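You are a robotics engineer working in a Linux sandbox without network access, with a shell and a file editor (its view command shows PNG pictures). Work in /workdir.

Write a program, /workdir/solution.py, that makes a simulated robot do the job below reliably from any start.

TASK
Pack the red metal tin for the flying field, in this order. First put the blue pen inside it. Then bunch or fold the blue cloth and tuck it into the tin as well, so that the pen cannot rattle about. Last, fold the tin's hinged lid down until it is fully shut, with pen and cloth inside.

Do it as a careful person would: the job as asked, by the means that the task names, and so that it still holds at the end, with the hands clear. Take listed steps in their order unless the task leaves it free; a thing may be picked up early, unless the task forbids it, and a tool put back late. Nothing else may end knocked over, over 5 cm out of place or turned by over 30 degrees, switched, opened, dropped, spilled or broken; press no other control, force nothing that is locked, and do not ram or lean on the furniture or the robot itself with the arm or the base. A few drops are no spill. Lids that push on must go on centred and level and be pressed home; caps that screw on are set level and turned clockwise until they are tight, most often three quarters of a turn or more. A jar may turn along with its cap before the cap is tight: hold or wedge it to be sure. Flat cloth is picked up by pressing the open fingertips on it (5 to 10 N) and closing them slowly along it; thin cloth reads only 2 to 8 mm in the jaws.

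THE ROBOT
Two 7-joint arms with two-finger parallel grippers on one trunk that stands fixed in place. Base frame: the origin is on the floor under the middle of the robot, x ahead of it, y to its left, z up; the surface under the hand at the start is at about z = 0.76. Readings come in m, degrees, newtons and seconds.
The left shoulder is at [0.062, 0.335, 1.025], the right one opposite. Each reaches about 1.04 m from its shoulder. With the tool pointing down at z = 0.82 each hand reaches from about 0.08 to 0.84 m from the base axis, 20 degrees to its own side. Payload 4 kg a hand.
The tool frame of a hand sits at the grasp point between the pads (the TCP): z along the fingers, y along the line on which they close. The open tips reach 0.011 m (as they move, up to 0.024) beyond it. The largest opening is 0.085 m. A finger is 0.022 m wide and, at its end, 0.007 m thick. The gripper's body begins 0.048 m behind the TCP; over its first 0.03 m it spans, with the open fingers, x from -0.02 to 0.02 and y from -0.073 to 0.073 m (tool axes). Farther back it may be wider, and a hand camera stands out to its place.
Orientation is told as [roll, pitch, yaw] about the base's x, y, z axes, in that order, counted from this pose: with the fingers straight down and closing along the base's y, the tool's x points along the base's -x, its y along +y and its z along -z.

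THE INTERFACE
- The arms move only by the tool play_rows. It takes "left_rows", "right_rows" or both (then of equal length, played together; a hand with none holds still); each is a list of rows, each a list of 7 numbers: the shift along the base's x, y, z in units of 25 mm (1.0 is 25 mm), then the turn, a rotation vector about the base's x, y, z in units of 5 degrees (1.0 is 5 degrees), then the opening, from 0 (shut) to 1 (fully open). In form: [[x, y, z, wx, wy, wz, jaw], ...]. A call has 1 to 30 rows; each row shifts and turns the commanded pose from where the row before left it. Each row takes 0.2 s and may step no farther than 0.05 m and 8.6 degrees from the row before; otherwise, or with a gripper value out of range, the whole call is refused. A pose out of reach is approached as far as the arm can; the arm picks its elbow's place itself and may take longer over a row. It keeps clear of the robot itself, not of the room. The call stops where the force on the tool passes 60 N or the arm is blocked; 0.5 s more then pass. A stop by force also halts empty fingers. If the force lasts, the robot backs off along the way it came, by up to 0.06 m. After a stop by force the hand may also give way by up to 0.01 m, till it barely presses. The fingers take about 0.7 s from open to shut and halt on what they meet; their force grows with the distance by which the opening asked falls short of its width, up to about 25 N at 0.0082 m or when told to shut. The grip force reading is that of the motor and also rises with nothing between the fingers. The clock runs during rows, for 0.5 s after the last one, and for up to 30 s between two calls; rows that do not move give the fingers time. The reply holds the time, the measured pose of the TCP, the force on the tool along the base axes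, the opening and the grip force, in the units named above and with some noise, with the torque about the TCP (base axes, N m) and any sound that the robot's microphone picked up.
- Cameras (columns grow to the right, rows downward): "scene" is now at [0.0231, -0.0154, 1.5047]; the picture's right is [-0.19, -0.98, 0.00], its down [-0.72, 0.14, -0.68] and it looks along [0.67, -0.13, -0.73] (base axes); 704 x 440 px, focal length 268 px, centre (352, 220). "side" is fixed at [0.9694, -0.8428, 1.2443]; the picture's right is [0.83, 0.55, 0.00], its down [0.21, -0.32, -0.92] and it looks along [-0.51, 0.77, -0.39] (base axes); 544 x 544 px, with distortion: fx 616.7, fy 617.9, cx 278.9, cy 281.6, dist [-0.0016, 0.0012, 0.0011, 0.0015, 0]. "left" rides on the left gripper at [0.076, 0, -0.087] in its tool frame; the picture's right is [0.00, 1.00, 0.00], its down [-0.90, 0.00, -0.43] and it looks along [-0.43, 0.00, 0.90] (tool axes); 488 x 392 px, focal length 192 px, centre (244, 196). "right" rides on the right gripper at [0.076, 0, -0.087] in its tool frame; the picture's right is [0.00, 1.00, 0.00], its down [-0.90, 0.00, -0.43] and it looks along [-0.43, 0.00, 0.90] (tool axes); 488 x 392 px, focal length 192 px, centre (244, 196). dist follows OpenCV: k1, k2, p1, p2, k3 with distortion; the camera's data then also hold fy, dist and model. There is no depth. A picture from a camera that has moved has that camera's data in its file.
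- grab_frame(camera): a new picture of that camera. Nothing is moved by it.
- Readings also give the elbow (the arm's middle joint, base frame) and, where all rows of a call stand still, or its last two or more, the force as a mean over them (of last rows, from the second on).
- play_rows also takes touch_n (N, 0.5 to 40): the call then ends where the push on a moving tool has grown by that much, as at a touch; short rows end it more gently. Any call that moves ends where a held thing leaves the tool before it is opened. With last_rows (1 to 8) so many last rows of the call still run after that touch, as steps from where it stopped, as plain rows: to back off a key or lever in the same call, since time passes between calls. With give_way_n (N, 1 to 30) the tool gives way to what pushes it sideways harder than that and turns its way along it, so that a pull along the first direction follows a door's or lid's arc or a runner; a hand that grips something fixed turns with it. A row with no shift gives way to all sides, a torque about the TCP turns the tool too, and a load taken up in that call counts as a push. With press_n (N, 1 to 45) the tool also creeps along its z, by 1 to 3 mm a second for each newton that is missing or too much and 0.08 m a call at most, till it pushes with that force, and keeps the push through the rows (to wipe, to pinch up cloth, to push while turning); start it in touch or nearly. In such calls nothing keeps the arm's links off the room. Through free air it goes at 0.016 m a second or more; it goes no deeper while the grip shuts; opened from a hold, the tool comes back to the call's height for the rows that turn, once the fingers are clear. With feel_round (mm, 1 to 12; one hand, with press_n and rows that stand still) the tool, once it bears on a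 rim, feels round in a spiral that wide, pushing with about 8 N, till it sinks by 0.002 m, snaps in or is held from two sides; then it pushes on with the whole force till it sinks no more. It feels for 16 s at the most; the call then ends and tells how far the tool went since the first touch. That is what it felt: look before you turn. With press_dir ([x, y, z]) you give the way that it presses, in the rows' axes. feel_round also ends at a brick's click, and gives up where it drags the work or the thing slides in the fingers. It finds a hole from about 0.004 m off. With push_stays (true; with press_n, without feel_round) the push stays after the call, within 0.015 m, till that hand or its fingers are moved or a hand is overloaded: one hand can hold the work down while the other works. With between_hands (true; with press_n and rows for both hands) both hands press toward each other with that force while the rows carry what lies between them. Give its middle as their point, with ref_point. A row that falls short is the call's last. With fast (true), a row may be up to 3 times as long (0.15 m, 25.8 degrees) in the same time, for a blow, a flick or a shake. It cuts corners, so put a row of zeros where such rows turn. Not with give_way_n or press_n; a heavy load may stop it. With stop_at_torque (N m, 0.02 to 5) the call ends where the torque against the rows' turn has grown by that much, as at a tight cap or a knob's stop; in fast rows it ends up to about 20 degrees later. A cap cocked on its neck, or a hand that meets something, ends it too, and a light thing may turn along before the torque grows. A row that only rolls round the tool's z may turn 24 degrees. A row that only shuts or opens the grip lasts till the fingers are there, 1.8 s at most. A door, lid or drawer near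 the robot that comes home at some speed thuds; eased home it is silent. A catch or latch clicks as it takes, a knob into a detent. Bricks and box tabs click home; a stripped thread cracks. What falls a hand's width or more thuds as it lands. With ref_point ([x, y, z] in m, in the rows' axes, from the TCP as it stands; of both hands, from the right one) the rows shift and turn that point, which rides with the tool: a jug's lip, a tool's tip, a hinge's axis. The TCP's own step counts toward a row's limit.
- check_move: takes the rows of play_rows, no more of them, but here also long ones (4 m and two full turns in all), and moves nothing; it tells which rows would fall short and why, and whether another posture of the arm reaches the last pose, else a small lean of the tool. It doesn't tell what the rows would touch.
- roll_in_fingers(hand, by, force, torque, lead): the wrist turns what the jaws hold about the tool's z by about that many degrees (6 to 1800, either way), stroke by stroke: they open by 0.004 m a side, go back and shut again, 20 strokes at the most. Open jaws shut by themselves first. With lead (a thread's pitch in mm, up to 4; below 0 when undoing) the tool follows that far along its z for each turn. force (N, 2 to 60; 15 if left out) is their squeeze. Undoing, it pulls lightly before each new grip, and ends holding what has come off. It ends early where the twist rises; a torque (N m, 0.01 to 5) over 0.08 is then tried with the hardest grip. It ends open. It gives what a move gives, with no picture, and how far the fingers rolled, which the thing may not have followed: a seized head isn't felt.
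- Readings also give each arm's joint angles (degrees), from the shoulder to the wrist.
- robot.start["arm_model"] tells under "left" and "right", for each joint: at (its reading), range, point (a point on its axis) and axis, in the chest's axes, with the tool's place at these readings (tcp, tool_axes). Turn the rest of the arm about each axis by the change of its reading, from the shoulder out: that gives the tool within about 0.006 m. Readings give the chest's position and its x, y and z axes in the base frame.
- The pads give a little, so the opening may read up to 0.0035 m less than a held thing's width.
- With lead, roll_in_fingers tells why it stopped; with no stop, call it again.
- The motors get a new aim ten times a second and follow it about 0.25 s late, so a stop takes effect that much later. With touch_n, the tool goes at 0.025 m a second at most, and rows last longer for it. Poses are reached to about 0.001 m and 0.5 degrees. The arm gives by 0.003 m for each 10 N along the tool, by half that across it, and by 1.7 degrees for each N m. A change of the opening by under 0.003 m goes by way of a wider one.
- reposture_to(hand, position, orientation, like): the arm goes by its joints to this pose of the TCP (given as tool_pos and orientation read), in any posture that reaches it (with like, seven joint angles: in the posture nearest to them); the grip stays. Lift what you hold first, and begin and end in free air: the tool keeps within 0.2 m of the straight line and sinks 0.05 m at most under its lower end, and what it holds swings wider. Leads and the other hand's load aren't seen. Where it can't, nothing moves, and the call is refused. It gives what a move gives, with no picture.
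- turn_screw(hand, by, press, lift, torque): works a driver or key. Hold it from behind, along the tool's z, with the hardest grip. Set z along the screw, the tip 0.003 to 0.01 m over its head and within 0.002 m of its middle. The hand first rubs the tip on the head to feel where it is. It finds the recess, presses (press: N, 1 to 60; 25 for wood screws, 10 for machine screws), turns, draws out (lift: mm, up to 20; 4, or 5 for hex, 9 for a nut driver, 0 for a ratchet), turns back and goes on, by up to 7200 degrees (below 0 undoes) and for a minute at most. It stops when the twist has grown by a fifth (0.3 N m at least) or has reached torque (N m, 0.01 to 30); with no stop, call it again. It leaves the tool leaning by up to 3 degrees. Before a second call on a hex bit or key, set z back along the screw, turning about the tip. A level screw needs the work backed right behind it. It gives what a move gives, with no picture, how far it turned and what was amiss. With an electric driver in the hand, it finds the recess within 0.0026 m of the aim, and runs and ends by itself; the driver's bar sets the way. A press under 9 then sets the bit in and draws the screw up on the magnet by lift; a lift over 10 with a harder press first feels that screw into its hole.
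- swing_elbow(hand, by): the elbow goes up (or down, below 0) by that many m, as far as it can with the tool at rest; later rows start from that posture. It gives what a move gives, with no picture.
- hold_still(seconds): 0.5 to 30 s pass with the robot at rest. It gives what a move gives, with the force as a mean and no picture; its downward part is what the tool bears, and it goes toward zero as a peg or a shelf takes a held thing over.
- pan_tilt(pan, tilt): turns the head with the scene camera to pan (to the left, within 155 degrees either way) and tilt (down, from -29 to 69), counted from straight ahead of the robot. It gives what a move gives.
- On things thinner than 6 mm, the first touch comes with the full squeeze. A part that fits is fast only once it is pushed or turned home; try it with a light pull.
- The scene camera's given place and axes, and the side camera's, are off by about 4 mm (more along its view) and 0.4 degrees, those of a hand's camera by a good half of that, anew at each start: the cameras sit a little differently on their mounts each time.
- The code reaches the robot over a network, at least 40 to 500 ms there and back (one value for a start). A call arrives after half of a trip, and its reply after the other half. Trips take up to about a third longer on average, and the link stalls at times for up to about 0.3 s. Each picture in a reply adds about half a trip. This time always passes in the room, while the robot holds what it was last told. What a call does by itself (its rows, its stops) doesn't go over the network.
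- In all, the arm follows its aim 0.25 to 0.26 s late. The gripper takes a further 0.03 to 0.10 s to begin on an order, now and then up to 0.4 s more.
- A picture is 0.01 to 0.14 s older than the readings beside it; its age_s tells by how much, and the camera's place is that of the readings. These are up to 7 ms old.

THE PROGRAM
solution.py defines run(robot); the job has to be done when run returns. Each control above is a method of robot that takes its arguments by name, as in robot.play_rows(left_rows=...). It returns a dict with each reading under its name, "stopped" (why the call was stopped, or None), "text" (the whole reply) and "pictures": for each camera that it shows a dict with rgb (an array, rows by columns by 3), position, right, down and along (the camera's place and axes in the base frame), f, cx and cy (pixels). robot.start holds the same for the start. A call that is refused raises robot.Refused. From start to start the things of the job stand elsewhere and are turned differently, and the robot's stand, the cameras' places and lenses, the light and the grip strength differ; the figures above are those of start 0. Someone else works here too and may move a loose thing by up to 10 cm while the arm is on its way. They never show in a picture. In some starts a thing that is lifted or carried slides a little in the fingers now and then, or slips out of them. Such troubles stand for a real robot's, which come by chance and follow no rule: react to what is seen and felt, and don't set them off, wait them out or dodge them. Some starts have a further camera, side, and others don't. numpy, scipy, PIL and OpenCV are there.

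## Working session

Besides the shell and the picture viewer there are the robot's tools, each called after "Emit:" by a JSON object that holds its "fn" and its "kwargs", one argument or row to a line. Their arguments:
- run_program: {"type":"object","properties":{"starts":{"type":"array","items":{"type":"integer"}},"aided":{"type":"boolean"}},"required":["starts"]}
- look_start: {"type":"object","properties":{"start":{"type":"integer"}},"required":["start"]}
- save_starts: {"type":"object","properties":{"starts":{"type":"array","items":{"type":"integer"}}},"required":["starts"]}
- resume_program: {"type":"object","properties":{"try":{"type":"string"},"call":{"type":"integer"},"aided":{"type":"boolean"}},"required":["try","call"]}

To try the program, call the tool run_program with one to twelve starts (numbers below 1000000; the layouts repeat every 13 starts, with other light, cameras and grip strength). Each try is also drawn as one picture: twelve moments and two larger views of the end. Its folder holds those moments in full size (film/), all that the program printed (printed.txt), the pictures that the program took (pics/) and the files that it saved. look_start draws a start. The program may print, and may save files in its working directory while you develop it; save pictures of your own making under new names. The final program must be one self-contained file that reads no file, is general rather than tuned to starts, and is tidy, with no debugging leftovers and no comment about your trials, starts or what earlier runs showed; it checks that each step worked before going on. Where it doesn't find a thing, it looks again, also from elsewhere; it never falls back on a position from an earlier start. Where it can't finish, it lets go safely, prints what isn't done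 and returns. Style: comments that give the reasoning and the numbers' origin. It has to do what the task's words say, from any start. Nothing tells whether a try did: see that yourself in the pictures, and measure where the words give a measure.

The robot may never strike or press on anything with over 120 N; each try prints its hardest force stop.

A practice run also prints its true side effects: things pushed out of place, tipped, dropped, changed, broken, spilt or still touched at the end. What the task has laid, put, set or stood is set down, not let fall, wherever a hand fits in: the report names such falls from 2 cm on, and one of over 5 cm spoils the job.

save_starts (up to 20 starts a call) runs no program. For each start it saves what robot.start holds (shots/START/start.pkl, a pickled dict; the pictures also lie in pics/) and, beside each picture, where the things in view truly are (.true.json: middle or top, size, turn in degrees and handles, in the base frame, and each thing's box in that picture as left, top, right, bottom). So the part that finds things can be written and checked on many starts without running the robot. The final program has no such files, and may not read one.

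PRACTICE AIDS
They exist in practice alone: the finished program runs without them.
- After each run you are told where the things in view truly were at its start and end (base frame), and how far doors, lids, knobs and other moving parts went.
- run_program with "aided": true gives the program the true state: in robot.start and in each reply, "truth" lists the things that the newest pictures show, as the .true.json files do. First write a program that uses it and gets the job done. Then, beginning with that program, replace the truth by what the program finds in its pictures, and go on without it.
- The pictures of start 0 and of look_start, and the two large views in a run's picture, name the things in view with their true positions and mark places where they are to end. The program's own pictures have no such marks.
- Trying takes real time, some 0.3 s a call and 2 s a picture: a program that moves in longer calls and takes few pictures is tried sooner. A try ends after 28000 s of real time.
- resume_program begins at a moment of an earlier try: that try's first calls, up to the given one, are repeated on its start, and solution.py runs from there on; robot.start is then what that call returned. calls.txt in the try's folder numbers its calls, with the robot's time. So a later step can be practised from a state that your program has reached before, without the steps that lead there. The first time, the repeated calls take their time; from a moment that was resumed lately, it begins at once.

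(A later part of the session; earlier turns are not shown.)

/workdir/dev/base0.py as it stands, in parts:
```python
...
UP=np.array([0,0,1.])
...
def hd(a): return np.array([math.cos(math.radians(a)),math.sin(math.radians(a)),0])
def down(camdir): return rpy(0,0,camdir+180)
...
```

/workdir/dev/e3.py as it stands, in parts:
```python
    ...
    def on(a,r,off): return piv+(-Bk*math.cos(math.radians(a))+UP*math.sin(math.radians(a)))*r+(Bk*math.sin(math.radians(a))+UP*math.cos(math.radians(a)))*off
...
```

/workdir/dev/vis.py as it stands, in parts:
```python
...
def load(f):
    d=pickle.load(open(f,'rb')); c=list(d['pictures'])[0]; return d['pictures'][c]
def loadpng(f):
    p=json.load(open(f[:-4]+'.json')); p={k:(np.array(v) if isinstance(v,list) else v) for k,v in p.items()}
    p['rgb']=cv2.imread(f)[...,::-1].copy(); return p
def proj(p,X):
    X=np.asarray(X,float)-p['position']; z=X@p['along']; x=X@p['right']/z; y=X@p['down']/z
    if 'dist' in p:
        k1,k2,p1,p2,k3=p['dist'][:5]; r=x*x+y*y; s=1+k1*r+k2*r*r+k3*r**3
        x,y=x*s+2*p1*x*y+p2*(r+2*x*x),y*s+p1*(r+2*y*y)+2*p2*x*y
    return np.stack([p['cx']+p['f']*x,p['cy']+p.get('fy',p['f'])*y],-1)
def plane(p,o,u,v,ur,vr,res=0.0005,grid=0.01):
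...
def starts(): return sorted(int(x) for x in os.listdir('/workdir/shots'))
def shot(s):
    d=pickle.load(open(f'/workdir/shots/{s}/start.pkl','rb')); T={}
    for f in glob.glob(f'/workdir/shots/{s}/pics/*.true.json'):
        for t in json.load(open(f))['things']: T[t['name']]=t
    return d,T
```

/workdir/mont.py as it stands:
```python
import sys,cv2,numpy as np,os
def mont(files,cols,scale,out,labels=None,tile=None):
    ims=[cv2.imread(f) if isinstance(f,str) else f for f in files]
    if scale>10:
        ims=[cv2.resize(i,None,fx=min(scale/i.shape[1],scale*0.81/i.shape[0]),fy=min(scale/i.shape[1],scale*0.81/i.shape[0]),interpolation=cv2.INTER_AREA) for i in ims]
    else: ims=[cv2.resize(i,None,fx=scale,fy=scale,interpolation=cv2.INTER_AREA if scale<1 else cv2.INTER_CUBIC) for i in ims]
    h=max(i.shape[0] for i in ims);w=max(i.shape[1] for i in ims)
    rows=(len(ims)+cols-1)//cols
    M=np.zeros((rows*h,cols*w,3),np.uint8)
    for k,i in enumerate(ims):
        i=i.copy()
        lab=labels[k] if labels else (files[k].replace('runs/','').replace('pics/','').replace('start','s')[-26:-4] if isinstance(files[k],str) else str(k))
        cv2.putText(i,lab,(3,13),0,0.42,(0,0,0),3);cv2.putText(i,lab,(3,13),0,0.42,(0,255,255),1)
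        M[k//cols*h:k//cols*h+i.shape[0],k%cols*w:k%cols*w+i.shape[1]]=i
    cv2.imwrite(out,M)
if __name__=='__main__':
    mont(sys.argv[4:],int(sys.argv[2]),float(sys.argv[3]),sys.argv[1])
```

View /workdir/v/a.png

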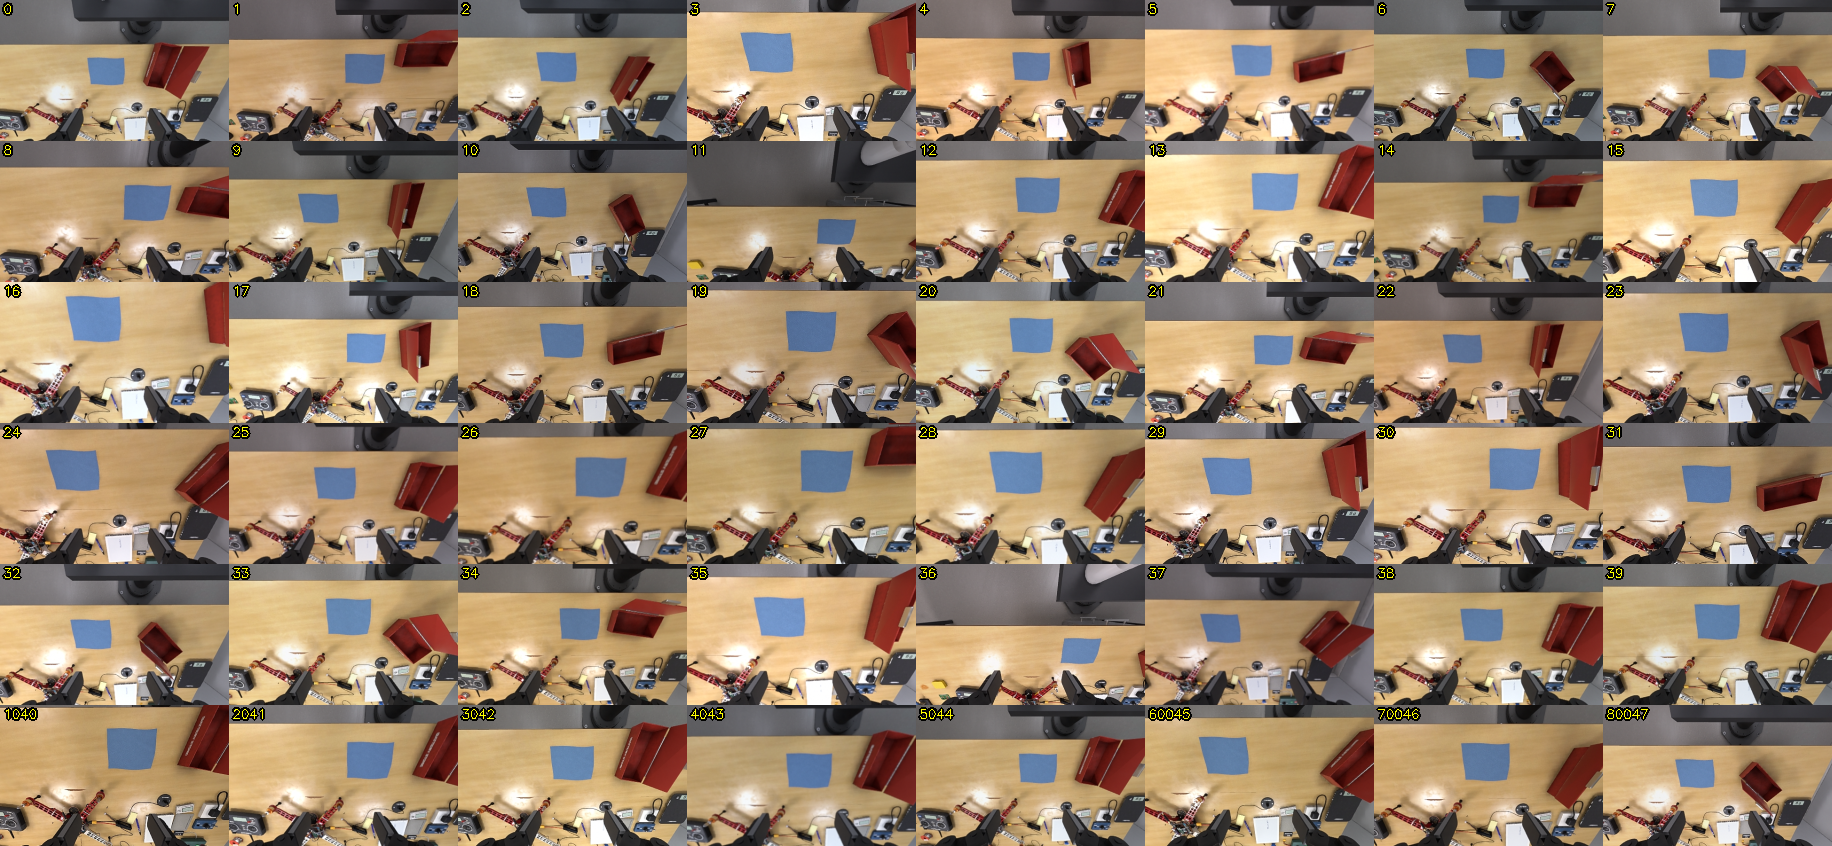

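```bash
cd /workdir; python3 - <<'E'
import sys;sys.path+=['dev','.']
from vis import *
from base0 import hd,UP
def hsv(a):
    h=cv2.cvtColor(a.reshape(-1,1,3).astype(np.float32)/255,cv2.COLOR_RGB2HSV).reshape(-1,3); return h
def samp(p,X):
    m=np.round(proj(p,X)-0.5).astype(int); H,W=p['rgb'].shape[:2]
    ok=(m[:,0]>=0)&(m[:,0]<W)&(m[:,1]>=0)&(m[:,1]<H)
    return p['rgb'][m[ok,1],m[ok,0]]
rng=np.random.default_rng(0)
out={}
for s in starts():
    d,T=shot(s)
    for c,p in d['pictures'].items():
        cl=np.array(T['lint-free cloth']['centre'])
        a=samp(p,cl+rng.uniform(-1,1,(200,3))*[0.05,0.07,0])
        if len(a)>100: out.setdefault(('cloth',c),[]).append(np.median(hsv(a),0))
        a=samp(p,cl+[0.13,0.08,0]+rng.uniform(-1,1,(200,3))*[0.03,0.03,0])
        if len(a)>100: out.setdefault(('table',c),[]).append(np.median(hsv(a),0))
        t=T['battery tin']; ce=np.array(t['centre']); u=rng.uniform(-1,1,(400,3))
        a=samp(p,ce+u[:,:1]*0.09*hd(t['yaw'])+u[:,1:2]*0.04*hd(t['yaw']+90)+u[:,2:]*0.03*UP)
        if len(a)>300:
            h=hsv(a); h[:,0]=(h[:,0]+180)%360-180
            if np.median(h[:,1])>0.4:
                out.setdefault(('tin5',c),[]).append(np.percentile(h,5,0)); out.setdefault(('tin95',c),[]).append(np.percentile(h,95,0))
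        if 'blue pen' in T:
            t=T['blue pen']; a=samp(p,np.array(t['centre'])+rng.uniform(0,0.05,(400,1))*hd(t['yaw'])+rng.uniform(-.012,0.012,(400,1))*hd(t['yaw']+90))
            if len(a)>300:
                b=a[:,2].astype(int)-a[:,:2].max(1); k=np.argsort(-b)[:40]
                if b[k].mean()>15: out.setdefault(('pen',c),[]).append(np.median(hsv(a[k]),0))
np.set_printoptions(precision=2,suppress=True)
for k in sorted(out):
    v=np.array(out[k]); print(k,len(v),'min',v.min(0),'p10',np.percentile(v,10,0),'p90',np.percentile(v,90,0),'max',v.max(0))
E
python3 - <<'E'
import sys;sys.path+=['dev','.']
from vis import *
from mont import mont
from base0 import hd,UP
R='runs/002_start0/'
L=hd(-9);B=hd(81);c=np.array([0.369,-0.062,0.76]);a=np.radians(102)
e=-B*np.cos(a)+UP*np.sin(a); piv=c+B*0.0485+UP*0.066
ims=[plane(load(R+f),c+UP*0.066,L,B,(-0.11,0.11),(-0.06,0.07),0.0004) for f in('p02_right.pkl','p03_right.pkl')]
ims+=[plane(loadpng('runs/003_start0/pics/033_right.png'),c+UP*0.066,L,B,(-0.11,0.11),(-0.06,0.07),0.0004)]
ims+=[plane(load(R+f),piv,L,e,(-0.11,0.11),(-0.01,0.13),0.0004) for f in('p01_right.pkl','p11_side.pkl')]
ims+=[plane(loadpng('runs/003_start0/pics/033_right.png'),piv,L,e,(-0.11,0.11),(-0.01,0.13),0.0004)]
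u=hd(17)
ims+=[plane(loadpng(f),[0.808,-0.251,0.765],u,hd(107),(-0.11,0.11),(-0.06,0.06),0.0004) for f in ('runs/003_start0/pics/007_right.png','runs/003_start0/pics/009_right.png','runs/002_start0/pics/022_right.png')]
mont(ims,3,1,'v/a.png')
E
```

```text
('cloth', 'left') 54 min [4.09 0.33 0.33] p10 [212.88   0.39   0.6 ] p90 [217.     0.49   0.79] max [218.28   0.74   0.85]
('cloth', 'right') 60 min [212.73   0.39   0.53] p10 [213.83   0.41   0.58] p90 [217.12   0.46   0.74] max [217.85   0.49   0.8 ]
('cloth', 'scene') 60 min [212.24   0.31   0.52] p10 [213.52   0.4    0.58] p90 [216.78   0.47   0.73] max [218.82   0.51   0.78]
('cloth', 'side') 60 min [114.04   0.39   0.33] p10 [213.11   0.4    0.58] p90 [216.72   0.48   0.74] max [217.71   0.51   0.78]
('pen', 'left') 44 min [237.62   0.48   0.3 ] p10 [241.46   0.58   0.38] p90 [249.4    0.71   0.54] max [255.29   0.74   0.59]
('pen', 'right') 57 min [242.45   0.3    0.37] p10 [243.3    0.46   0.41] p90 [254.1    0.63   0.6 ] max [261.33   0.69   0.89]
('pen', 'scene') 59 min [240.     0.29   0.23] p10 [244.18   0.32   0.3 ] p90 [259.16   0.64   0.56] max [264.     0.8    0.72]
('pen', 'side') 60 min [238.97   0.56   0.2 ] p10 [240.     0.59   0.4 ] p90 [242.59   0.74   0.64] max [251.43   0.76   0.73]
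('table', 'left') 60 min [4.19 0.   0.41] p10 [31.23  0.03  0.75] p90 [60.    0.41  1.  ] max [180.     0.75   1.  ]
('table', 'right') 60 min [31.23  0.08  0.23] p10 [33.18  0.36  0.71] p90 [38.16  0.44  0.88] max [39.66  0.47  0.94]
('table', 'scene') 60 min [24.41  0.32  0.63] p10 [34.06  0.37  0.68] p90 [39.02  0.44  0.89] max [42.71  0.49  0.95]
('table', 'side') 60 min [2.31 0.29 0.28] p10 [32.19  0.35  0.67] p90 [38.46  0.45  0.9 ] max [41.19  0.73  0.95]
('tin5', 'left') 57 min [-4.39  0.07  0.08] p10 [-1.05  0.58  0.11] p90 [2.03 0.67 0.21] max [2.67 0.69 0.24]
('tin5', 'right') 53 min [0.   0.24 0.11] p10 [0.   0.56 0.14] p90 [3.92 0.72 0.34] max [6.35 0.75 0.49]
('tin5', 'scene') 60 min [-7.84  0.13  0.1 ] p10 [-3.18  0.36  0.12] p90 [1.42 0.62 0.2 ] max [2.18 0.67 0.23]
('tin5', 'side') 60 min [0.   0.32 0.04] p10 [0.   0.35 0.08] p90 [3.59 0.69 0.32] max [4.62 0.72 0.45]
('tin95', 'left') 57 min [0.   0.77 0.29] p10 [2.89 0.85 0.33] p90 [8.48 0.93 0.49] max [19.34  0.95  0.6 ]
('tin95', 'right') 53 min [4.29 0.78 0.32] p10 [4.53 0.82 0.37] p90 [14.99  0.93  0.56] max [30.6   0.96  0.64]
('tin95', 'scene') 60 min [3.34 0.83 0.33] p10 [4.35 0.87 0.35] p90 [15.94  0.96  0.52] max [20.    1.    0.59]
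('tin95', 'side') 60 min [5.19 0.8  0.33] p10 [6.25 0.83 0.38] p90 [12.78  1.    0.6 ] max [16.98  1.    0.66]
```

View /workdir/v/a.png

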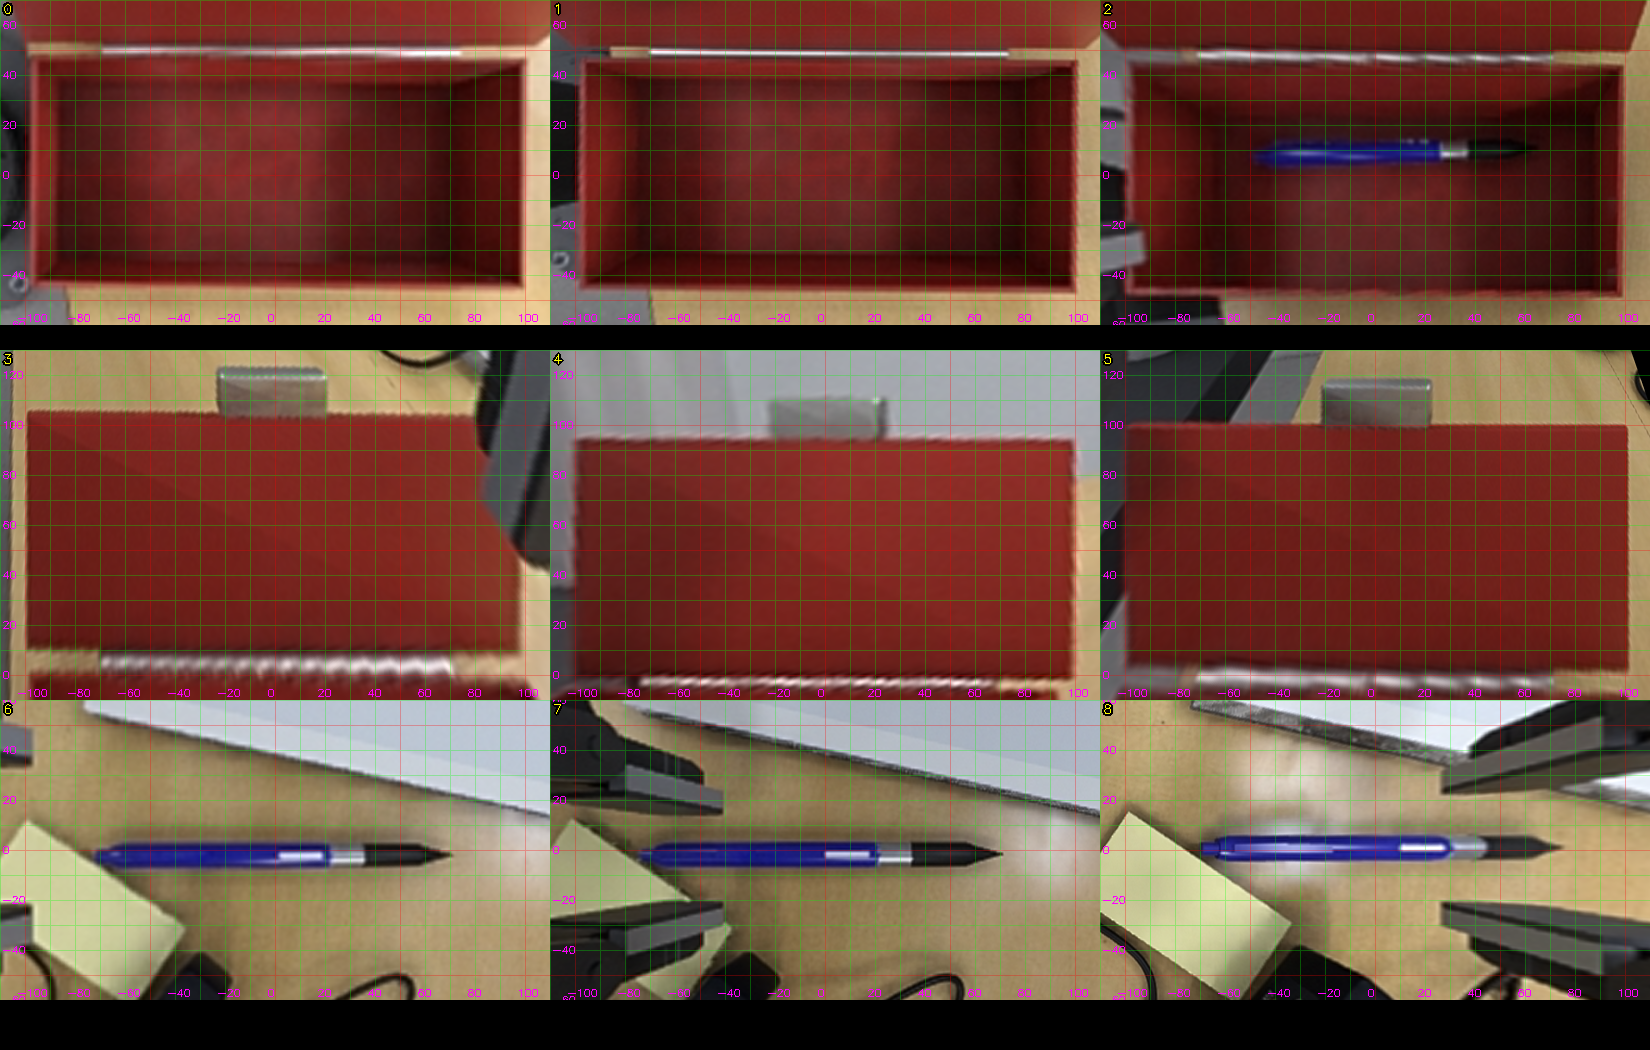

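```bash
cd /workdir; mkdir -p src; cat > src/a_head.py <<'E'
"""Pack the red tin: pen in, cloth on top of it, lid down.

The right hand does the carrying and its camera does the measuring. Every step
looks again just before it touches anything, since things may have been moved,
and checks its result before the next step begins.

Lengths are in m and angles in degrees, in the base frame unless noted.
"""
import itertools
import math
from typing import NamedTuple

import cv2
import numpy as np
from scipy.ndimage import map_coordinates
from scipy.optimize import least_squares
from scipy.spatial.transform import Rotation

TABLE = 0.76                      # height of the bench, from the robot's description
UP = np.array([0.0, 0.0, 1.0])

# The tin, measured in rectified hand-camera pictures. Its own axes are "along"
# (the hinge), "back" (toward the hinge) and "up", from the middle of its foot.
HALF_LENGTH, HALF_WIDTH, RIM = 0.098, 0.046, 0.066
WALL = 0.0025
HINGE_BACK = 0.0487               # the hinge lies at rim height, just behind the back wall
LID_SPAN = (0.002, 0.096)         # the lid's sheet, counted from the hinge
LID_SHEET = 0.003                 # its thickness
LID_OPEN = 102.0                  # where the open lid rests
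TAB_END = 0.114                   # the metal tab stands out beyond the lid's free edge

# The pen, measured likewise: a blue barrel, then a silver ring and a black tip.
PEN_LENGTH, PEN_BARREL, PEN_RADIUS = 0.14, 0.095, 0.005

# The gripper, from the robot's description.
FULL_GAP = 0.085
TIP_OPEN, TIP_SHUT = 0.011, 0.024  # how far the fingertips reach beyond the TCP
CAMERA_OUT = 0.076                # the hand camera stands out along the tool's x


class Unfinished(Exception):
    """A step could not be completed; the text says what is left undone."""


# ---------------------------------------------------------------- geometry

def direction(degrees):
    """The level unit vector with this heading."""
    return np.array([math.cos(math.radians(degrees)), math.sin(math.radians(degrees)), 0.0])


def heading(vector):
    return math.degrees(math.atan2(vector[1], vector[0]))


def wrap(degrees):
    return (degrees + 180.0) % 360.0 - 180.0


def level_distance(a, b):
    return math.hypot(a[0] - b[0], a[1] - b[1])


def turn(rotation_vector):
    return Rotation.from_rotvec(rotation_vector, degrees=True).as_matrix()


def fingers_down(camera_heading):
    """Tool axes (as columns) with the fingers straight down and the camera on the given side."""
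    x = direction(camera_heading)
    return np.column_stack([x, np.cross(-UP, x), -UP])


def leaning(axes, toward, degrees):
    """These tool axes, tipped so that the wrist leans toward a level direction."""
    return turn(np.cross(UP, toward) * degrees) @ axes


E
cat > src/b_see.py <<'E'
# ---------------------------------------------------------------- pictures

class View:
    """One picture with its camera and its colour masks."""

    def __init__(self, picture, finger_gap=None, mount=np.zeros(6)):
        """finger_gap is given for a hand camera; mount corrects its place (see set_mount)."""
        self.focal = np.array([picture["f"], picture.get("fy", picture["f"])])
        self.centre = np.array([picture["cx"], picture["cy"]]) - 0.5   # pixel middles are whole numbers
        self.told_eye = np.array(picture["position"], float)
        self.told_axes = np.array([picture["right"], picture["down"], picture["along"]], float)
        self.set_mount(mount)
        rgb = np.ascontiguousarray(picture["rgb"])
        if picture.get("dist") is not None:
            lens = np.array([[self.focal[0], 0, self.centre[0]], [0, self.focal[1], self.centre[1]], [0, 0, 1]])
            rgb = cv2.undistort(rgb, lens, np.array(picture["dist"], float))
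        self.rgb = cv2.GaussianBlur(rgb.astype(np.float32), (0, 0), 0.6)
        self.shape = rgb.shape[:2]

        # Hues under the lights and colour casts met: tin 0 to 8, bench 31 to 42,
        # cloth 212 to 219, pen 237 to 264. The limits lie between them.
        hue, saturation, value = cv2.split(cv2.cvtColor(self.rgb / 255, cv2.COLOR_RGB2HSV))
        self.value = value
        self.red = ((hue < 17) | (hue > 335)) & (saturation > 0.42) & (value > 0.04)
        self.cloth = (hue > 200) & (hue < 229) & (saturation > 0.26) & (value > 0.2)
        self.pen = (hue >= 229) & (hue < 280) & (saturation > 0.3) & (saturation * value > 0.09)
        self.fingers = self._finger_mask(finger_gap)

    def _finger_mask(self, gap):
        """Where the hand's own fingers may be: a roof shape under the fingertips.

        The tips appear just below the picture's middle row, about 0.12 m from the
        lens, and the linkage falls away from them by at least 0.38 rows a column.
        """
        if gap is None:
            return np.zeros(self.shape, bool)
        rows, columns = np.indices(self.shape)
        aside = np.abs(columns - self.centre[0]) - self.focal[0] * gap / 2 / 0.12
        return rows > self.centre[1] + 4 + 0.38 * np.maximum(aside - 22, 0)

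    def set_mount(self, mount):
        """Correct the told pose by a shift and a turn, both in the camera's own axes."""
        self.eye = self.told_eye + mount[:3] @ self.told_axes
        self.axes = turn(mount[3:]).T @ self.told_axes

    def depth(self, points):
        return (points - self.eye) @ self.axes[2]

    def project(self, points):
        local = (points - self.eye) @ self.axes.T
        return self.centre + self.focal * local[..., :2] / np.maximum(local[..., 2:], 1e-3)

    def rays(self, pixels):
        flat = (np.asarray(pixels, float) - self.centre) / self.focal
        return flat @ self.axes[:2] + self.axes[2]

    def at_height(self, pixels, z):
        """Where the pixels' rays meet the level plane at z (far off, for rays that rise)."""
        rays = self.rays(pixels)
        return self.eye + rays * (z - self.eye[2]) / np.minimum(rays[..., 2:], -1e-3)

    def sample(self, image, pixels, outside=0.0):
        return map_coordinates(image.astype(np.float32), [pixels[..., 1], pixels[..., 0]], order=1, cval=outside)

    def fill(self, points):
        """The mask of the convex body spanned by the points, as far as it is before the lens."""
        mask = np.zeros(self.shape, np.uint8)
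        points = points[self.depth(points) > 0.01]
        if len(points) >= 3:
            outline = cv2.convexHull(np.round(self.project(points) * 8).astype(np.int32))
            cv2.fillConvexPoly(mask, outline, 1, shift=3)
        return mask > 0

    def cuts_off(self, pixels):
        """Whether a patch runs into the picture's border or the fingers."""
        return bool((pixels < 2).any() or (pixels > np.array(self.shape[::-1]) - 3).any()
                    or self.fingers[np.minimum(pixels[:, 1] + 2, self.shape[0] - 1), pixels[:, 0]].any())


def grown(mask, pixels):
    return cv2.dilate(mask.astype(np.uint8), np.ones((2 * pixels + 1,) * 2, np.uint8)) > 0


def patches(mask, least, bridge=0):
    """The (column, row) pixels of each patch, largest first; gaps of 2 * bridge pixels are crossed."""
    count, labels = cv2.connectedComponents(grown(mask, bridge).astype(np.uint8))
    sizes = np.bincount(labels[mask], minlength=count)
    return [np.argwhere(mask & (labels == k))[:, ::-1] for k in np.argsort(-sizes) if k and sizes[k] >= least]


def on_bench(point):
    """Whether a place is on the part of the bench that the hands can work on."""
    return 0.15 < point[0] < 1.0 and abs(point[1]) < 0.9


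# ---------------------------------------------------------------- finding the tin

class Block(NamedTuple):
    """A rectangular body: its middle, its axes (as rows) and its half sizes."""
    middle: np.ndarray
    axes: np.ndarray
    half: np.ndarray

    def points(self, shares):
        return self.middle + (shares * self.half) @ self.axes


def _block_edges():
    """Points along the 12 edges of a block, in shares of its half sizes, with the axis each runs along."""
    shares, runs = [], []
    for run, count in enumerate((28, 14, 10)):
        for a, b in itertools.product((-1, 1), repeat=2):
            for t in np.linspace(-1, 1, count):
                shares.append(np.insert([float(a), float(b)], run, t))
                runs.append(run)
    return np.array(shares), np.array(runs)


EDGE_SHARES, EDGE_RUNS = _block_edges()


class Tin(NamedTuple):
    """Where the tin stands, the heading of its hinge, and how far its lid is open."""
    x: float
    y: float
    yaw: float
    lid: float

    @property
    def along(self):
        return direction(self.yaw)

    @property
    def back(self):
        return direction(self.yaw + 90)

    def point(self, along=0.0, back=0.0, up=0.0):
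        return np.array([self.x, self.y, TABLE + up]) + along * self.along + back * self.back

    def local(self, points):
        return (points - self.point()) @ np.array([self.along, self.back, UP]).T

    def spoke(self, angle):
        """The direction from the hinge across the lid, were it open by this angle."""
        return -self.back * math.cos(math.radians(angle)) + UP * math.sin(math.radians(angle))

    def on_lid(self, angle, out):
        return self.point(0, HINGE_BACK, RIM) + out * self.spoke(angle)

    def blocks(self):
        near, far = LID_SPAN
        top = self.spoke(self.lid + 90)
        body = Block(self.point(up=RIM / 2), np.array([self.along, self.back, UP]),
                     np.array([HALF_LENGTH, HALF_WIDTH, RIM / 2]))
        lid = Block(self.on_lid(self.lid, (near + far) / 2) + top * LID_SHEET / 2,
                    np.array([self.along, self.spoke(self.lid), top]),
                    np.array([HALF_LENGTH, (far - near) / 2, LID_SHEET / 2]))
        return body, lid

    def silhouette(self, view):
        body, lid = self.blocks()
        return view.fill(body.points(EDGE_SHARES)) | view.fill(lid.points(EDGE_SHARES))

    def mouth(self, view, margin=0.0):
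        """The mask of the opening inside the rim, widened by the margin."""
        half = np.array([HALF_LENGTH - WALL + margin, HALF_WIDTH - WALL + margin, 0.0])
        return view.fill(Block(self.point(up=RIM), np.array([self.along, self.back, UP]), half).points(EDGE_SHARES))

    def shift_from(self, other):
        """How far the tin's ends lie from where they lay."""
        return max(level_distance(self.point(end), other.point(end)) for end in (-HALF_LENGTH, HALF_LENGTH))


def tin_match(tin, view):
    """Overlap (0 to 1) of the model's silhouette with the red near it, where nothing hides it."""
    model = tin.silhouette(view)
    judged = grown(model, 25) & ~(view.fingers | view.cloth | view.pen)
    return (model & view.red & judged).sum() / max(((model | view.red) & judged).sum(), 500)


def outline_marks(tin, view, reach):
    """Pair points of the model's outline with the nearest edge of the red, within reach pixels.

    Gives, for the body and the lid: the points (as shares), the edge pixels and the outward normals.
    """
    model = tin.silhouette(view)
    hidden = grown(view.fingers | view.cloth | view.pen, 2)
    steps = np.arange(-reach - 2, reach + 2.1, 0.5)
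    marks = []
    for block in tin.blocks():
        # An edge is on the outline where exactly one of its two faces is turned to the lens.
        eye = (view.eye - block.middle) @ block.axes.T / block.half
        facing = (EDGE_SHARES * eye > 1) & (np.arange(3) != EDGE_RUNS[:, None])
        points = block.points(EDGE_SHARES)
        pixels = view.project(points)
        run = view.project(points + 1e-4 * block.axes[EDGE_RUNS]) - pixels
        normals = run[:, ::-1] * [1, -1] / (np.linalg.norm(run, axis=1, keepdims=True) + 1e-12)
        inward = view.project(points + 1e-3 * (block.middle - points)) - pixels
        normals *= -np.sign((normals * inward).sum(1, keepdims=True))
        keep = ((facing.sum(1) == 1) & (np.abs(EDGE_SHARES).min(1) < 0.99) & (view.depth(points) > 0.02)
                & (view.sample(model, pixels + 3 * normals, 1) < 0.1)
                & (view.sample(model, pixels - 3 * normals) > 0.9))
        shares, pixels, normals = EDGE_SHARES[keep], pixels[keep], normals[keep]

        # The edge is the steepest change of colour with red 2 pixels inside it and none 2 outside.
        lines = pixels[:, None] + steps[:, None] * normals[:, None]
        colour = np.stack([view.sample(view.rgb[..., k], lines) for k in range(3)], -1)
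        red, blocked = view.sample(view.red, lines) > 0.5, view.sample(hidden, lines, 1) > 0
        slope = np.linalg.norm(colour[:, 5:-3] - colour[:, 3:-5], axis=-1)
        allowed = red[:, :-8] & ~red[:, 8:] & ~blocked[:, :-8] & ~blocked[:, 8:]
        best = np.argmax(slope * allowed / (1 + np.abs(steps[4:-4]) / reach), axis=1)
        found = allowed.any(1)
        near = slope ** 4 * (np.abs(np.arange(slope.shape[1]) - best[:, None]) <= 2) + 1e-9
        offsets = near @ steps[4:-4] / near.sum(1)
        marks.append((shares[found], (pixels + offsets[:, None] * normals)[found], normals[found]))
    return marks


def fit_tin(tin, views, free_mount=False):
    """Slide the model until its outline lies on the red edges in all the views.

    With free_mount the views are one hand camera's, from opposite sides, and the
    error of its mount is solved for too. Gives the tin and the mount.
    """
    start = np.r_[tin, np.zeros(6 if free_mount else 0)]
    # Loose ties to the first guess settle what the views leave open. Those of the mount
    # are its errors as the robot's description gives them.
    spread = np.array([0.02, 0.02, 10.0, 5.0] + [0.0025] * 3 + [0.25] * 3)[:len(start)]

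    def misfit(values, marks):
        blocks, errors = Tin(*values[:4]).blocks(), [(values - start) / spread]
        for view, view_marks in zip(views, marks):
            if free_mount:
                view.set_mount(values[4:])
            for block, (shares, edges, normals) in zip(blocks, view_marks):
                errors.append(((view.project(block.points(shares)) - edges) * normals).sum(1))
        return np.concatenate(errors)

    values = start
    for reach in (12, 7, 4, 3):
        marks = [outline_marks(Tin(*values[:4]), view, reach) for view in views]
        values = least_squares(misfit, values, args=(marks,), x_scale=spread, loss="cauchy",
                               f_scale=reach / 3, max_nfev=12).x
        misfit(values, marks)         # leaves the views at the solved mount
    return Tin(*map(float, values[:4])), values[4:]


def search_tin(view, lid_angles=(LID_OPEN, 50.0, 0.0)):
    """The tin that best explains a large red patch, with its match; (None, 0) if there is none."""
    guesses = []
    for pixels in patches(view.red & ~view.fingers, 400, bridge=3)[:2]:
        seen = view.at_height(pixels.mean(0), TABLE + RIM)
        if not on_bench(seen):
            continue
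        for lid, yaw in itertools.product(lid_angles, range(0, 360, 15)):
            # Lay the middle of the model's silhouette on the middle of the patch.
            tin = Tin(seen[0], seen[1], yaw, lid)
            for _ in range(2):
                shape = cv2.moments((tin.silhouette(view) & ~view.fingers).astype(np.uint8))
                if shape["m00"]:
                    middle = np.array([shape["m10"], shape["m01"]]) / shape["m00"]
                    shift = seen - view.at_height(middle, TABLE + RIM)
                    tin = tin._replace(x=tin.x + shift[0], y=tin.y + shift[1])
            guesses.append((tin_match(tin, view), tin))
    fits = [fit_tin(tin, [view])[0] for _, tin in sorted(guesses, reverse=True)[:6]]
    return max(((tin, tin_match(tin, view)) for tin in fits), key=lambda fit: fit[1], default=(None, 0.0))


# ---------------------------------------------------------------- finding the pen and the cloth

class Pen(NamedTuple):
    """The middle of the blue barrel, the direction of the tip, and how well it looks like the pen."""
    barrel: np.ndarray
    tipward: np.ndarray
    likeness: float

    @property
    def middle(self):
        return self.barrel + self.tipward * (PEN_LENGTH - PEN_BARREL) / 2


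def spread_axes(points):
    """The mean of points on a level plane, and the directions of their length and width."""
    mean = points.mean(0)
    lengthwise = np.append(np.linalg.eigh(np.cov((points - mean)[:, :2].T))[1][:, 1], 0.0)
    return mean, lengthwise, np.cross(UP, lengthwise)


def find_pens(view, z=TABLE + PEN_RADIUS):
    """Thin deep-blue streaks of about the barrel's size lying at this height, the likeliest first."""
    pens = []
    for pixels in patches(view.pen & ~view.fingers, 12, bridge=2):
        points = view.at_height(pixels, z)
        mean, lengthwise, crosswise = spread_axes(points)
        if not on_bench(mean):
            continue
        along = (points - mean) @ lengthwise
        length = np.ptp(along)
        width = np.std((points - mean) @ crosswise) * math.sqrt(12)   # of an evenly filled strip
        if not 0.55 * PEN_BARREL < length < 1.5 * PEN_BARREL or width > 0.22 * length:
            continue
        barrel = mean + lengthwise * (along.min() + along.max()) / 2
        # The black tip lies 0.016 to 0.032 m beyond one end of the blue: the darker end.
        beyond = (length / 2 + np.linspace(0.016, 0.032, 9))[:, None]
        light = [view.sample(view.value, view.project(barrel + sign * beyond * lengthwise), 1).mean()
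                 for sign in (1, -1)]
        tipward = lengthwise if light[0] < light[1] else -lengthwise
        likeness = math.exp(-((length - PEN_BARREL) / 0.035) ** 2 - ((width - 2 * PEN_RADIUS) / 0.012) ** 2)
        pens.append(Pen(barrel, tipward, likeness * (0.6 if view.cuts_off(pixels) else 1.0)))
    return sorted(pens, key=lambda pen: -pen.likeness)


class Cloth(NamedTuple):
    """A light-blue patch: its middle, the direction of its length, its size, and whether all of it shows."""
    middle: np.ndarray
    lengthwise: np.ndarray
    length: float
    area: float
    whole: bool


def find_cloths(view, z=TABLE):
    """Light-blue patches on the bench, largest first."""
    cloths = []
    for pixels in patches(view.cloth & ~view.fingers, 150, bridge=1):
        points = view.at_height(pixels, z)
        outline = cv2.convexHull(points[:, :2].astype(np.float32))
        (x, y), sides, angle = cv2.minAreaRect(outline)
        # A pixel covers depth^2 / f^2 square to its ray, and more on a slanting plane.
        area = (view.depth(points) ** 2 / view.focal.prod() / np.abs(view.rays(pixels)[:, 2])).sum()
        if on_bench((x, y)) and max(sides) < 0.32 and area > 0.002:
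            lengthwise = direction(angle if sides[0] > sides[1] else angle + 90)
            cloths.append(Cloth(np.array([x, y, z]), lengthwise, max(sides), area, not view.cuts_off(pixels)))
    return sorted(cloths, key=lambda cloth: -cloth.area)


E
cat > dev/t1.py <<'E'
import sys,time;sys.path+=['dev','.']
from vis import shot,starts
exec(open('src/a_head.py').read()+open('src/b_see.py').read())
bad=0;E={}
for s in starts()[int(sys.argv[1]):int(sys.argv[2])]:
    d,T=shot(s); t=T['battery tin']; tt=Tin(*t['centre'][:2],t['yaw'],102)
    line=f'{s}:'
    for c in('scene','right','left'):
        v=View(d['pictures'][c],None if c=='scene' else 0.085)
        t0=time.time(); tin,m=search_tin(v); dt=time.time()-t0
        if tin: line+=f' | {c[0]} m{m:.2f}/{tin_match(tt,v):.2f} e{tin.shift_from(tt)*1000:.0f} l{tin.lid:.0f}'
        else: line+=f' | {c[0]} none'
        P=find_pens(v); pt=T.get('blue pen')
        line+=' P'+','.join(f"{p.likeness:.1f}@{level_distance(p.middle,pt['centre'])*1000:.0f}" for p in P) if pt else ' P?'
        C=find_cloths(v)
        line+=' C'+','.join(f"{p.area*1000:.0f}@{level_distance(p.middle,T['lint-free cloth']['centre'])*1000:.0f}" for p in C)
    print(line,f'{dt:.1f}s')
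E
python3 dev/t1.py 0 30
```

```text
0: | s m0.87/0.82 e9 l102 P C26@14,5@602 | r m0.94/0.89 e4 l104 P C26@3 | l m0.91/0.87 e4 l-4 P C26@3 0.5s
1: | s m0.89/0.85 e5 l102 P0.4@6 C25@7,6@595 | r m0.95/0.92 e3 l101 P C26@4 | l m0.92/0.94 e3 l-6 P C25@3 0.7s
2: | s m0.87/0.77 e8 l-4 P0.9@12 C27@9,4@615 | r m0.88/0.89 e3 l103 P C27@2 | l m0.94/0.94 e3 l100 P C20@7 0.5s
3: | s m0.89/0.88 e2 l101 P0.6@1 C26@1,5@591 | r m0.93/0.91 e4 l102 P C27@1 | l m0.91/0.88 e5 l100 P C24@11 0.7s
4: | s m0.92/0.88 e3 l99 P0.9@9 C24@5,5@599 | r m0.87/0.87 e1 l102 P C25@3 | l m0.93/0.92 e16 l102 P C4@45 0.6s
5: | s m0.88/0.88 e4 l102 P0.3@7 C26@1,6@597 | r m0.87/0.83 e5 l-5 P C25@2 | l m0.95/0.93 e3 l102 P C27@7 0.7s
6: | s m0.87/0.86 e1 l101 P0.3@6 C25@4,5@593 | r m0.89/0.84 e5 l-5 P C26@1 | l m0.94/0.94 e4 l100 P C13@24 0.5s
7: | s m0.83/0.82 e7 l101 P C25@8,5@602 | r m0.91/0.92 e6 l99 P C26@3 | l m0.77/0.75 e4 l-4 P C8@77 0.5s
8: | s m0.89/0.89 e3 l102 P0.9@6 C26@5,6@592 | r m0.96/0.96 e4 l102 P C26@2 | l m0.93/0.92 e3 l101 P C26@1 0.7s
9: | s m0.89/0.85 e7 l102 P0.3@13 C26@8,5@604 | r m0.89/0.85 e6 l102 P C26@3 | l m0.95/0.97 e3 l100 P C12@37 0.5s
10: | s m0.94/0.91 e4 l102 P0.8@10 C26@3,6@604 | r m0.93/0.92 e1 l-4 P C26@2 | l m0.92/0.88 e4 l99 P C13@36 0.5s
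11: | s m0.93/0.92 e3 l102 P0.7@4 C25@5,5@592 | r none P C16@22 | l m0.96/0.93 e2 l102 P C15@19 0.5s
12: | s m0.90/0.84 e12 l100 P C25@12,2@603 | r m0.92/0.92 e1 l80 P C26@2 | l m0.94/0.93 e3 l103 P C14@21 0.6s
13: | s m0.90/0.76 e12 l102 P0.6@18 C25@11,5@586 | r m0.94/0.91 e4 l100 P C26@4 | l m0.93/0.91 e4 l102 P C22@4 0.5s
14: | s m0.88/0.88 e3 l-5 P0.7@5 C25@2,5@592 | r m0.91/0.90 e4 l101 P C26@4 | l m0.93/0.91 e6 l98 P C27@3 0.7s
15: | s m0.88/0.85 e9 l-5 P C25@7,4@582 | r m0.94/0.94 e2 l103 P C26@2 | l m0.92/0.91 e10 l95 P C13@29 0.6s
16: | s m0.91/0.89 e7 l102 P0.6@9 C26@8,5@587 | r m0.97/0.97 e5 l1 P C27@3 | l m0.94/0.94 e4 l101 P C6@80 0.5s
17: | s m0.94/0.90 e6 l102 P0.4@5 C21@7 | r m0.89/0.88 e4 l102 P C26@5 | l m0.94/0.92 e6 l99 P C11@45 0.5s
18: | s m0.88/0.84 e7 l-4 P C25@3,5@588 | r m0.89/0.82 e6 l-3 P C26@7 | l m0.94/0.93 e3 l102 P C27@2 0.8s
19: | s m0.86/0.86 e7 l101 P C25@5 | r m0.97/0.96 e2 l105 P C27@0 | l m0.93/0.92 e2 l100 P C13@49 0.5s
20: | s m0.84/0.83 e1 l103 P C25@5,5@597 | r m0.92/0.90 e4 l98 P C26@1 | l m0.86/0.85 e3 l101 P C16@22 0.5s
21: | s m0.85/0.80 e10 l102 P C25@9 | r m0.93/0.89 e4 l102 P C27@2 | l m0.86/0.82 e6 l-4 P C26@5 0.5s
22: | s m0.89/0.77 e16 l102 P0.8@22 C26@17,5@610 | r m0.89/0.88 e3 l102 P C25@2 | l m0.96/0.92 e4 l100 P C24@5 0.5s
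23: | s m0.91/0.89 e6 l100 P0.7@5 C26@3,5@593 | r m0.92/0.87 e7 l102 P C26@2 | l m0.94/0.93 e4 l102 P C23@2 0.5s
24: | s m0.92/0.92 e3 l102 P0.6@0 C25@1,5@591 | r m0.94/0.92 e3 l106 P C27@3 | l m0.95/0.95 e3 l101 P C3@93 0.5s
25: | s m0.93/0.88 e6 l102 P0.9@13 C27@10,6@594 | r m0.94/0.91 e5 l102 P C26@6 | l m0.89/0.87 e3 l102 P C24@3,3@513,3@413,3@621 0.5s
26: | s m0.92/0.93 e2 l103 P C27@7,5@601 | r m0.91/0.88 e197 l-3 P C26@3 | l m0.90/0.87 e5 l100 P C25@5 0.7s
27: | s m0.90/0.88 e5 l103 P0.8@8 C26@6,5@605 | r m0.95/0.92 e9 l102 P C26@2 | l m0.93/0.94 e3 l98 P C26@3 0.7s
28: | s m0.89/0.85 e6 l-4 P C26@10,6@599 | r m0.91/0.91 e4 l106 P C27@2 | l m0.92/0.93 e7 l99 P C21@1 0.5s
29: | s m0.93/0.89 e5 l102 P C25@8 | r m0.91/0.90 e3 l102 P C27@1 | l m0.94/0.94 e3 l101 P C15@24 0.5s
```

```bash
cd /workdir; python3 - <<'E'
import sys;sys.path+=['dev','.']
from vis import *
from mont import mont
ims=[]
for s,z in((3,0),(3,0.76),(16,0)):
    d,T=shot(s); ims.append(plane(d['pictures']['scene'],[0,0,z],[0,-1,0],[1,0,0],(-1.2,1.2),(-0.3,1.6),0.004,0.1))
mont(ims,3,1,'v/a.png')
J=np.array([shot(s)[0]['right_joint angles'] for s in starts()]); K=np.array([shot(s)[0]['left_joint angles'] for s in starts()])
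print(J.min(0),J.max(0));print(K.min(0),K.max(0))
print(np.round(J[:30:2]));print(np.round(K[:30:2]))
P=np.array([shot(s)[0]['right_tool_pos']+shot(s)[0]['left_tool_pos'] for s in starts()]);print(P.min(0),P.max(0))
E
```

```text
[ -55.2  -40.6  -91.4   73.6  -26.9   79.2 -155.6] [125.7  34.7 102.5  96.2  39.4 105.6 159.2]
[ -4.2   7.2 -34.1  36.3  -6.   79.9 129.8] [ 58.3  43.6  14.8  85.6  11.9 108.4 150. ]
[[ 109.  -22.   70.   87.   21.  100.  143.]
 [ -49.   21.  -89.   84.   21.   96.  142.]
 [  68.   12.   96.   84.  -12.   97. -154.]
 [ 112.  -32.   73.   83.   32.  105.  147.]
 [ -11.   17.   30.   82.   -9.   84. -139.]
 [  -6.   12.  -35.   74.    7.   97.  153.]
 [  34.   17.   63.   82.  -15.   90. -152.]
 [  69.   14.  102.   84.  -14.   99. -149.]
 [  38.   29.   69.   80.  -27.   88. -151.]
 [ -52.   31.  -90.   83.   31.   96.  146.]
 [  27.   17.   58.   79.  -14.   92. -150.]
 [ -47.   19.  -86.   80.   19.   98.  144.]
 [ -35.   31.  -74.   81.   30.   90.  143.]
 [  25.   17.   54.   89.  -14.   81. -150.]
 [ -35.   27.  -66.   85.   25.   84.  148.]]
[[ 25.  13. -20.  71.   5.  96. 136.]
 [ 19.  22. -19.  77.   7.  82. 142.]
 [ 26.  39. -17.  45.  11.  96. 142.]
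 [ 24.  37. -16.  50.   9.  94. 144.]
 [ 42.  35.  -3.  38.   2. 107. 136.]
 [ -4.  14. -34.  86.   8.  83. 150.]
 [ 21.  24. -19.  74.   8.  83. 140.]
 [ 36.  27.  -1.  53.   1. 100. 143.]
 [ 20.  35. -19.  52.  11.  95. 145.]
 [ 38.  30.  -3.  47.   2. 103. 140.]
 [ 38.  44.   3.  38.  -2.  98. 144.]
 [ 26.  23. -13.  64.   5.  94. 142.]
 [  6.  19. -30.  81.   9.  82. 144.]
 [ 37.  27.   1.  47.  -0. 105. 144.]
 [  6.  18. -31.  76.  10.  88. 144.]]
[ 0.2728 -0.6029  1.0624  0.3578 -0.0527  1.0413] [ 0.5152 -0.1963  1.1718  0.543   0.1814  1.1719]
```

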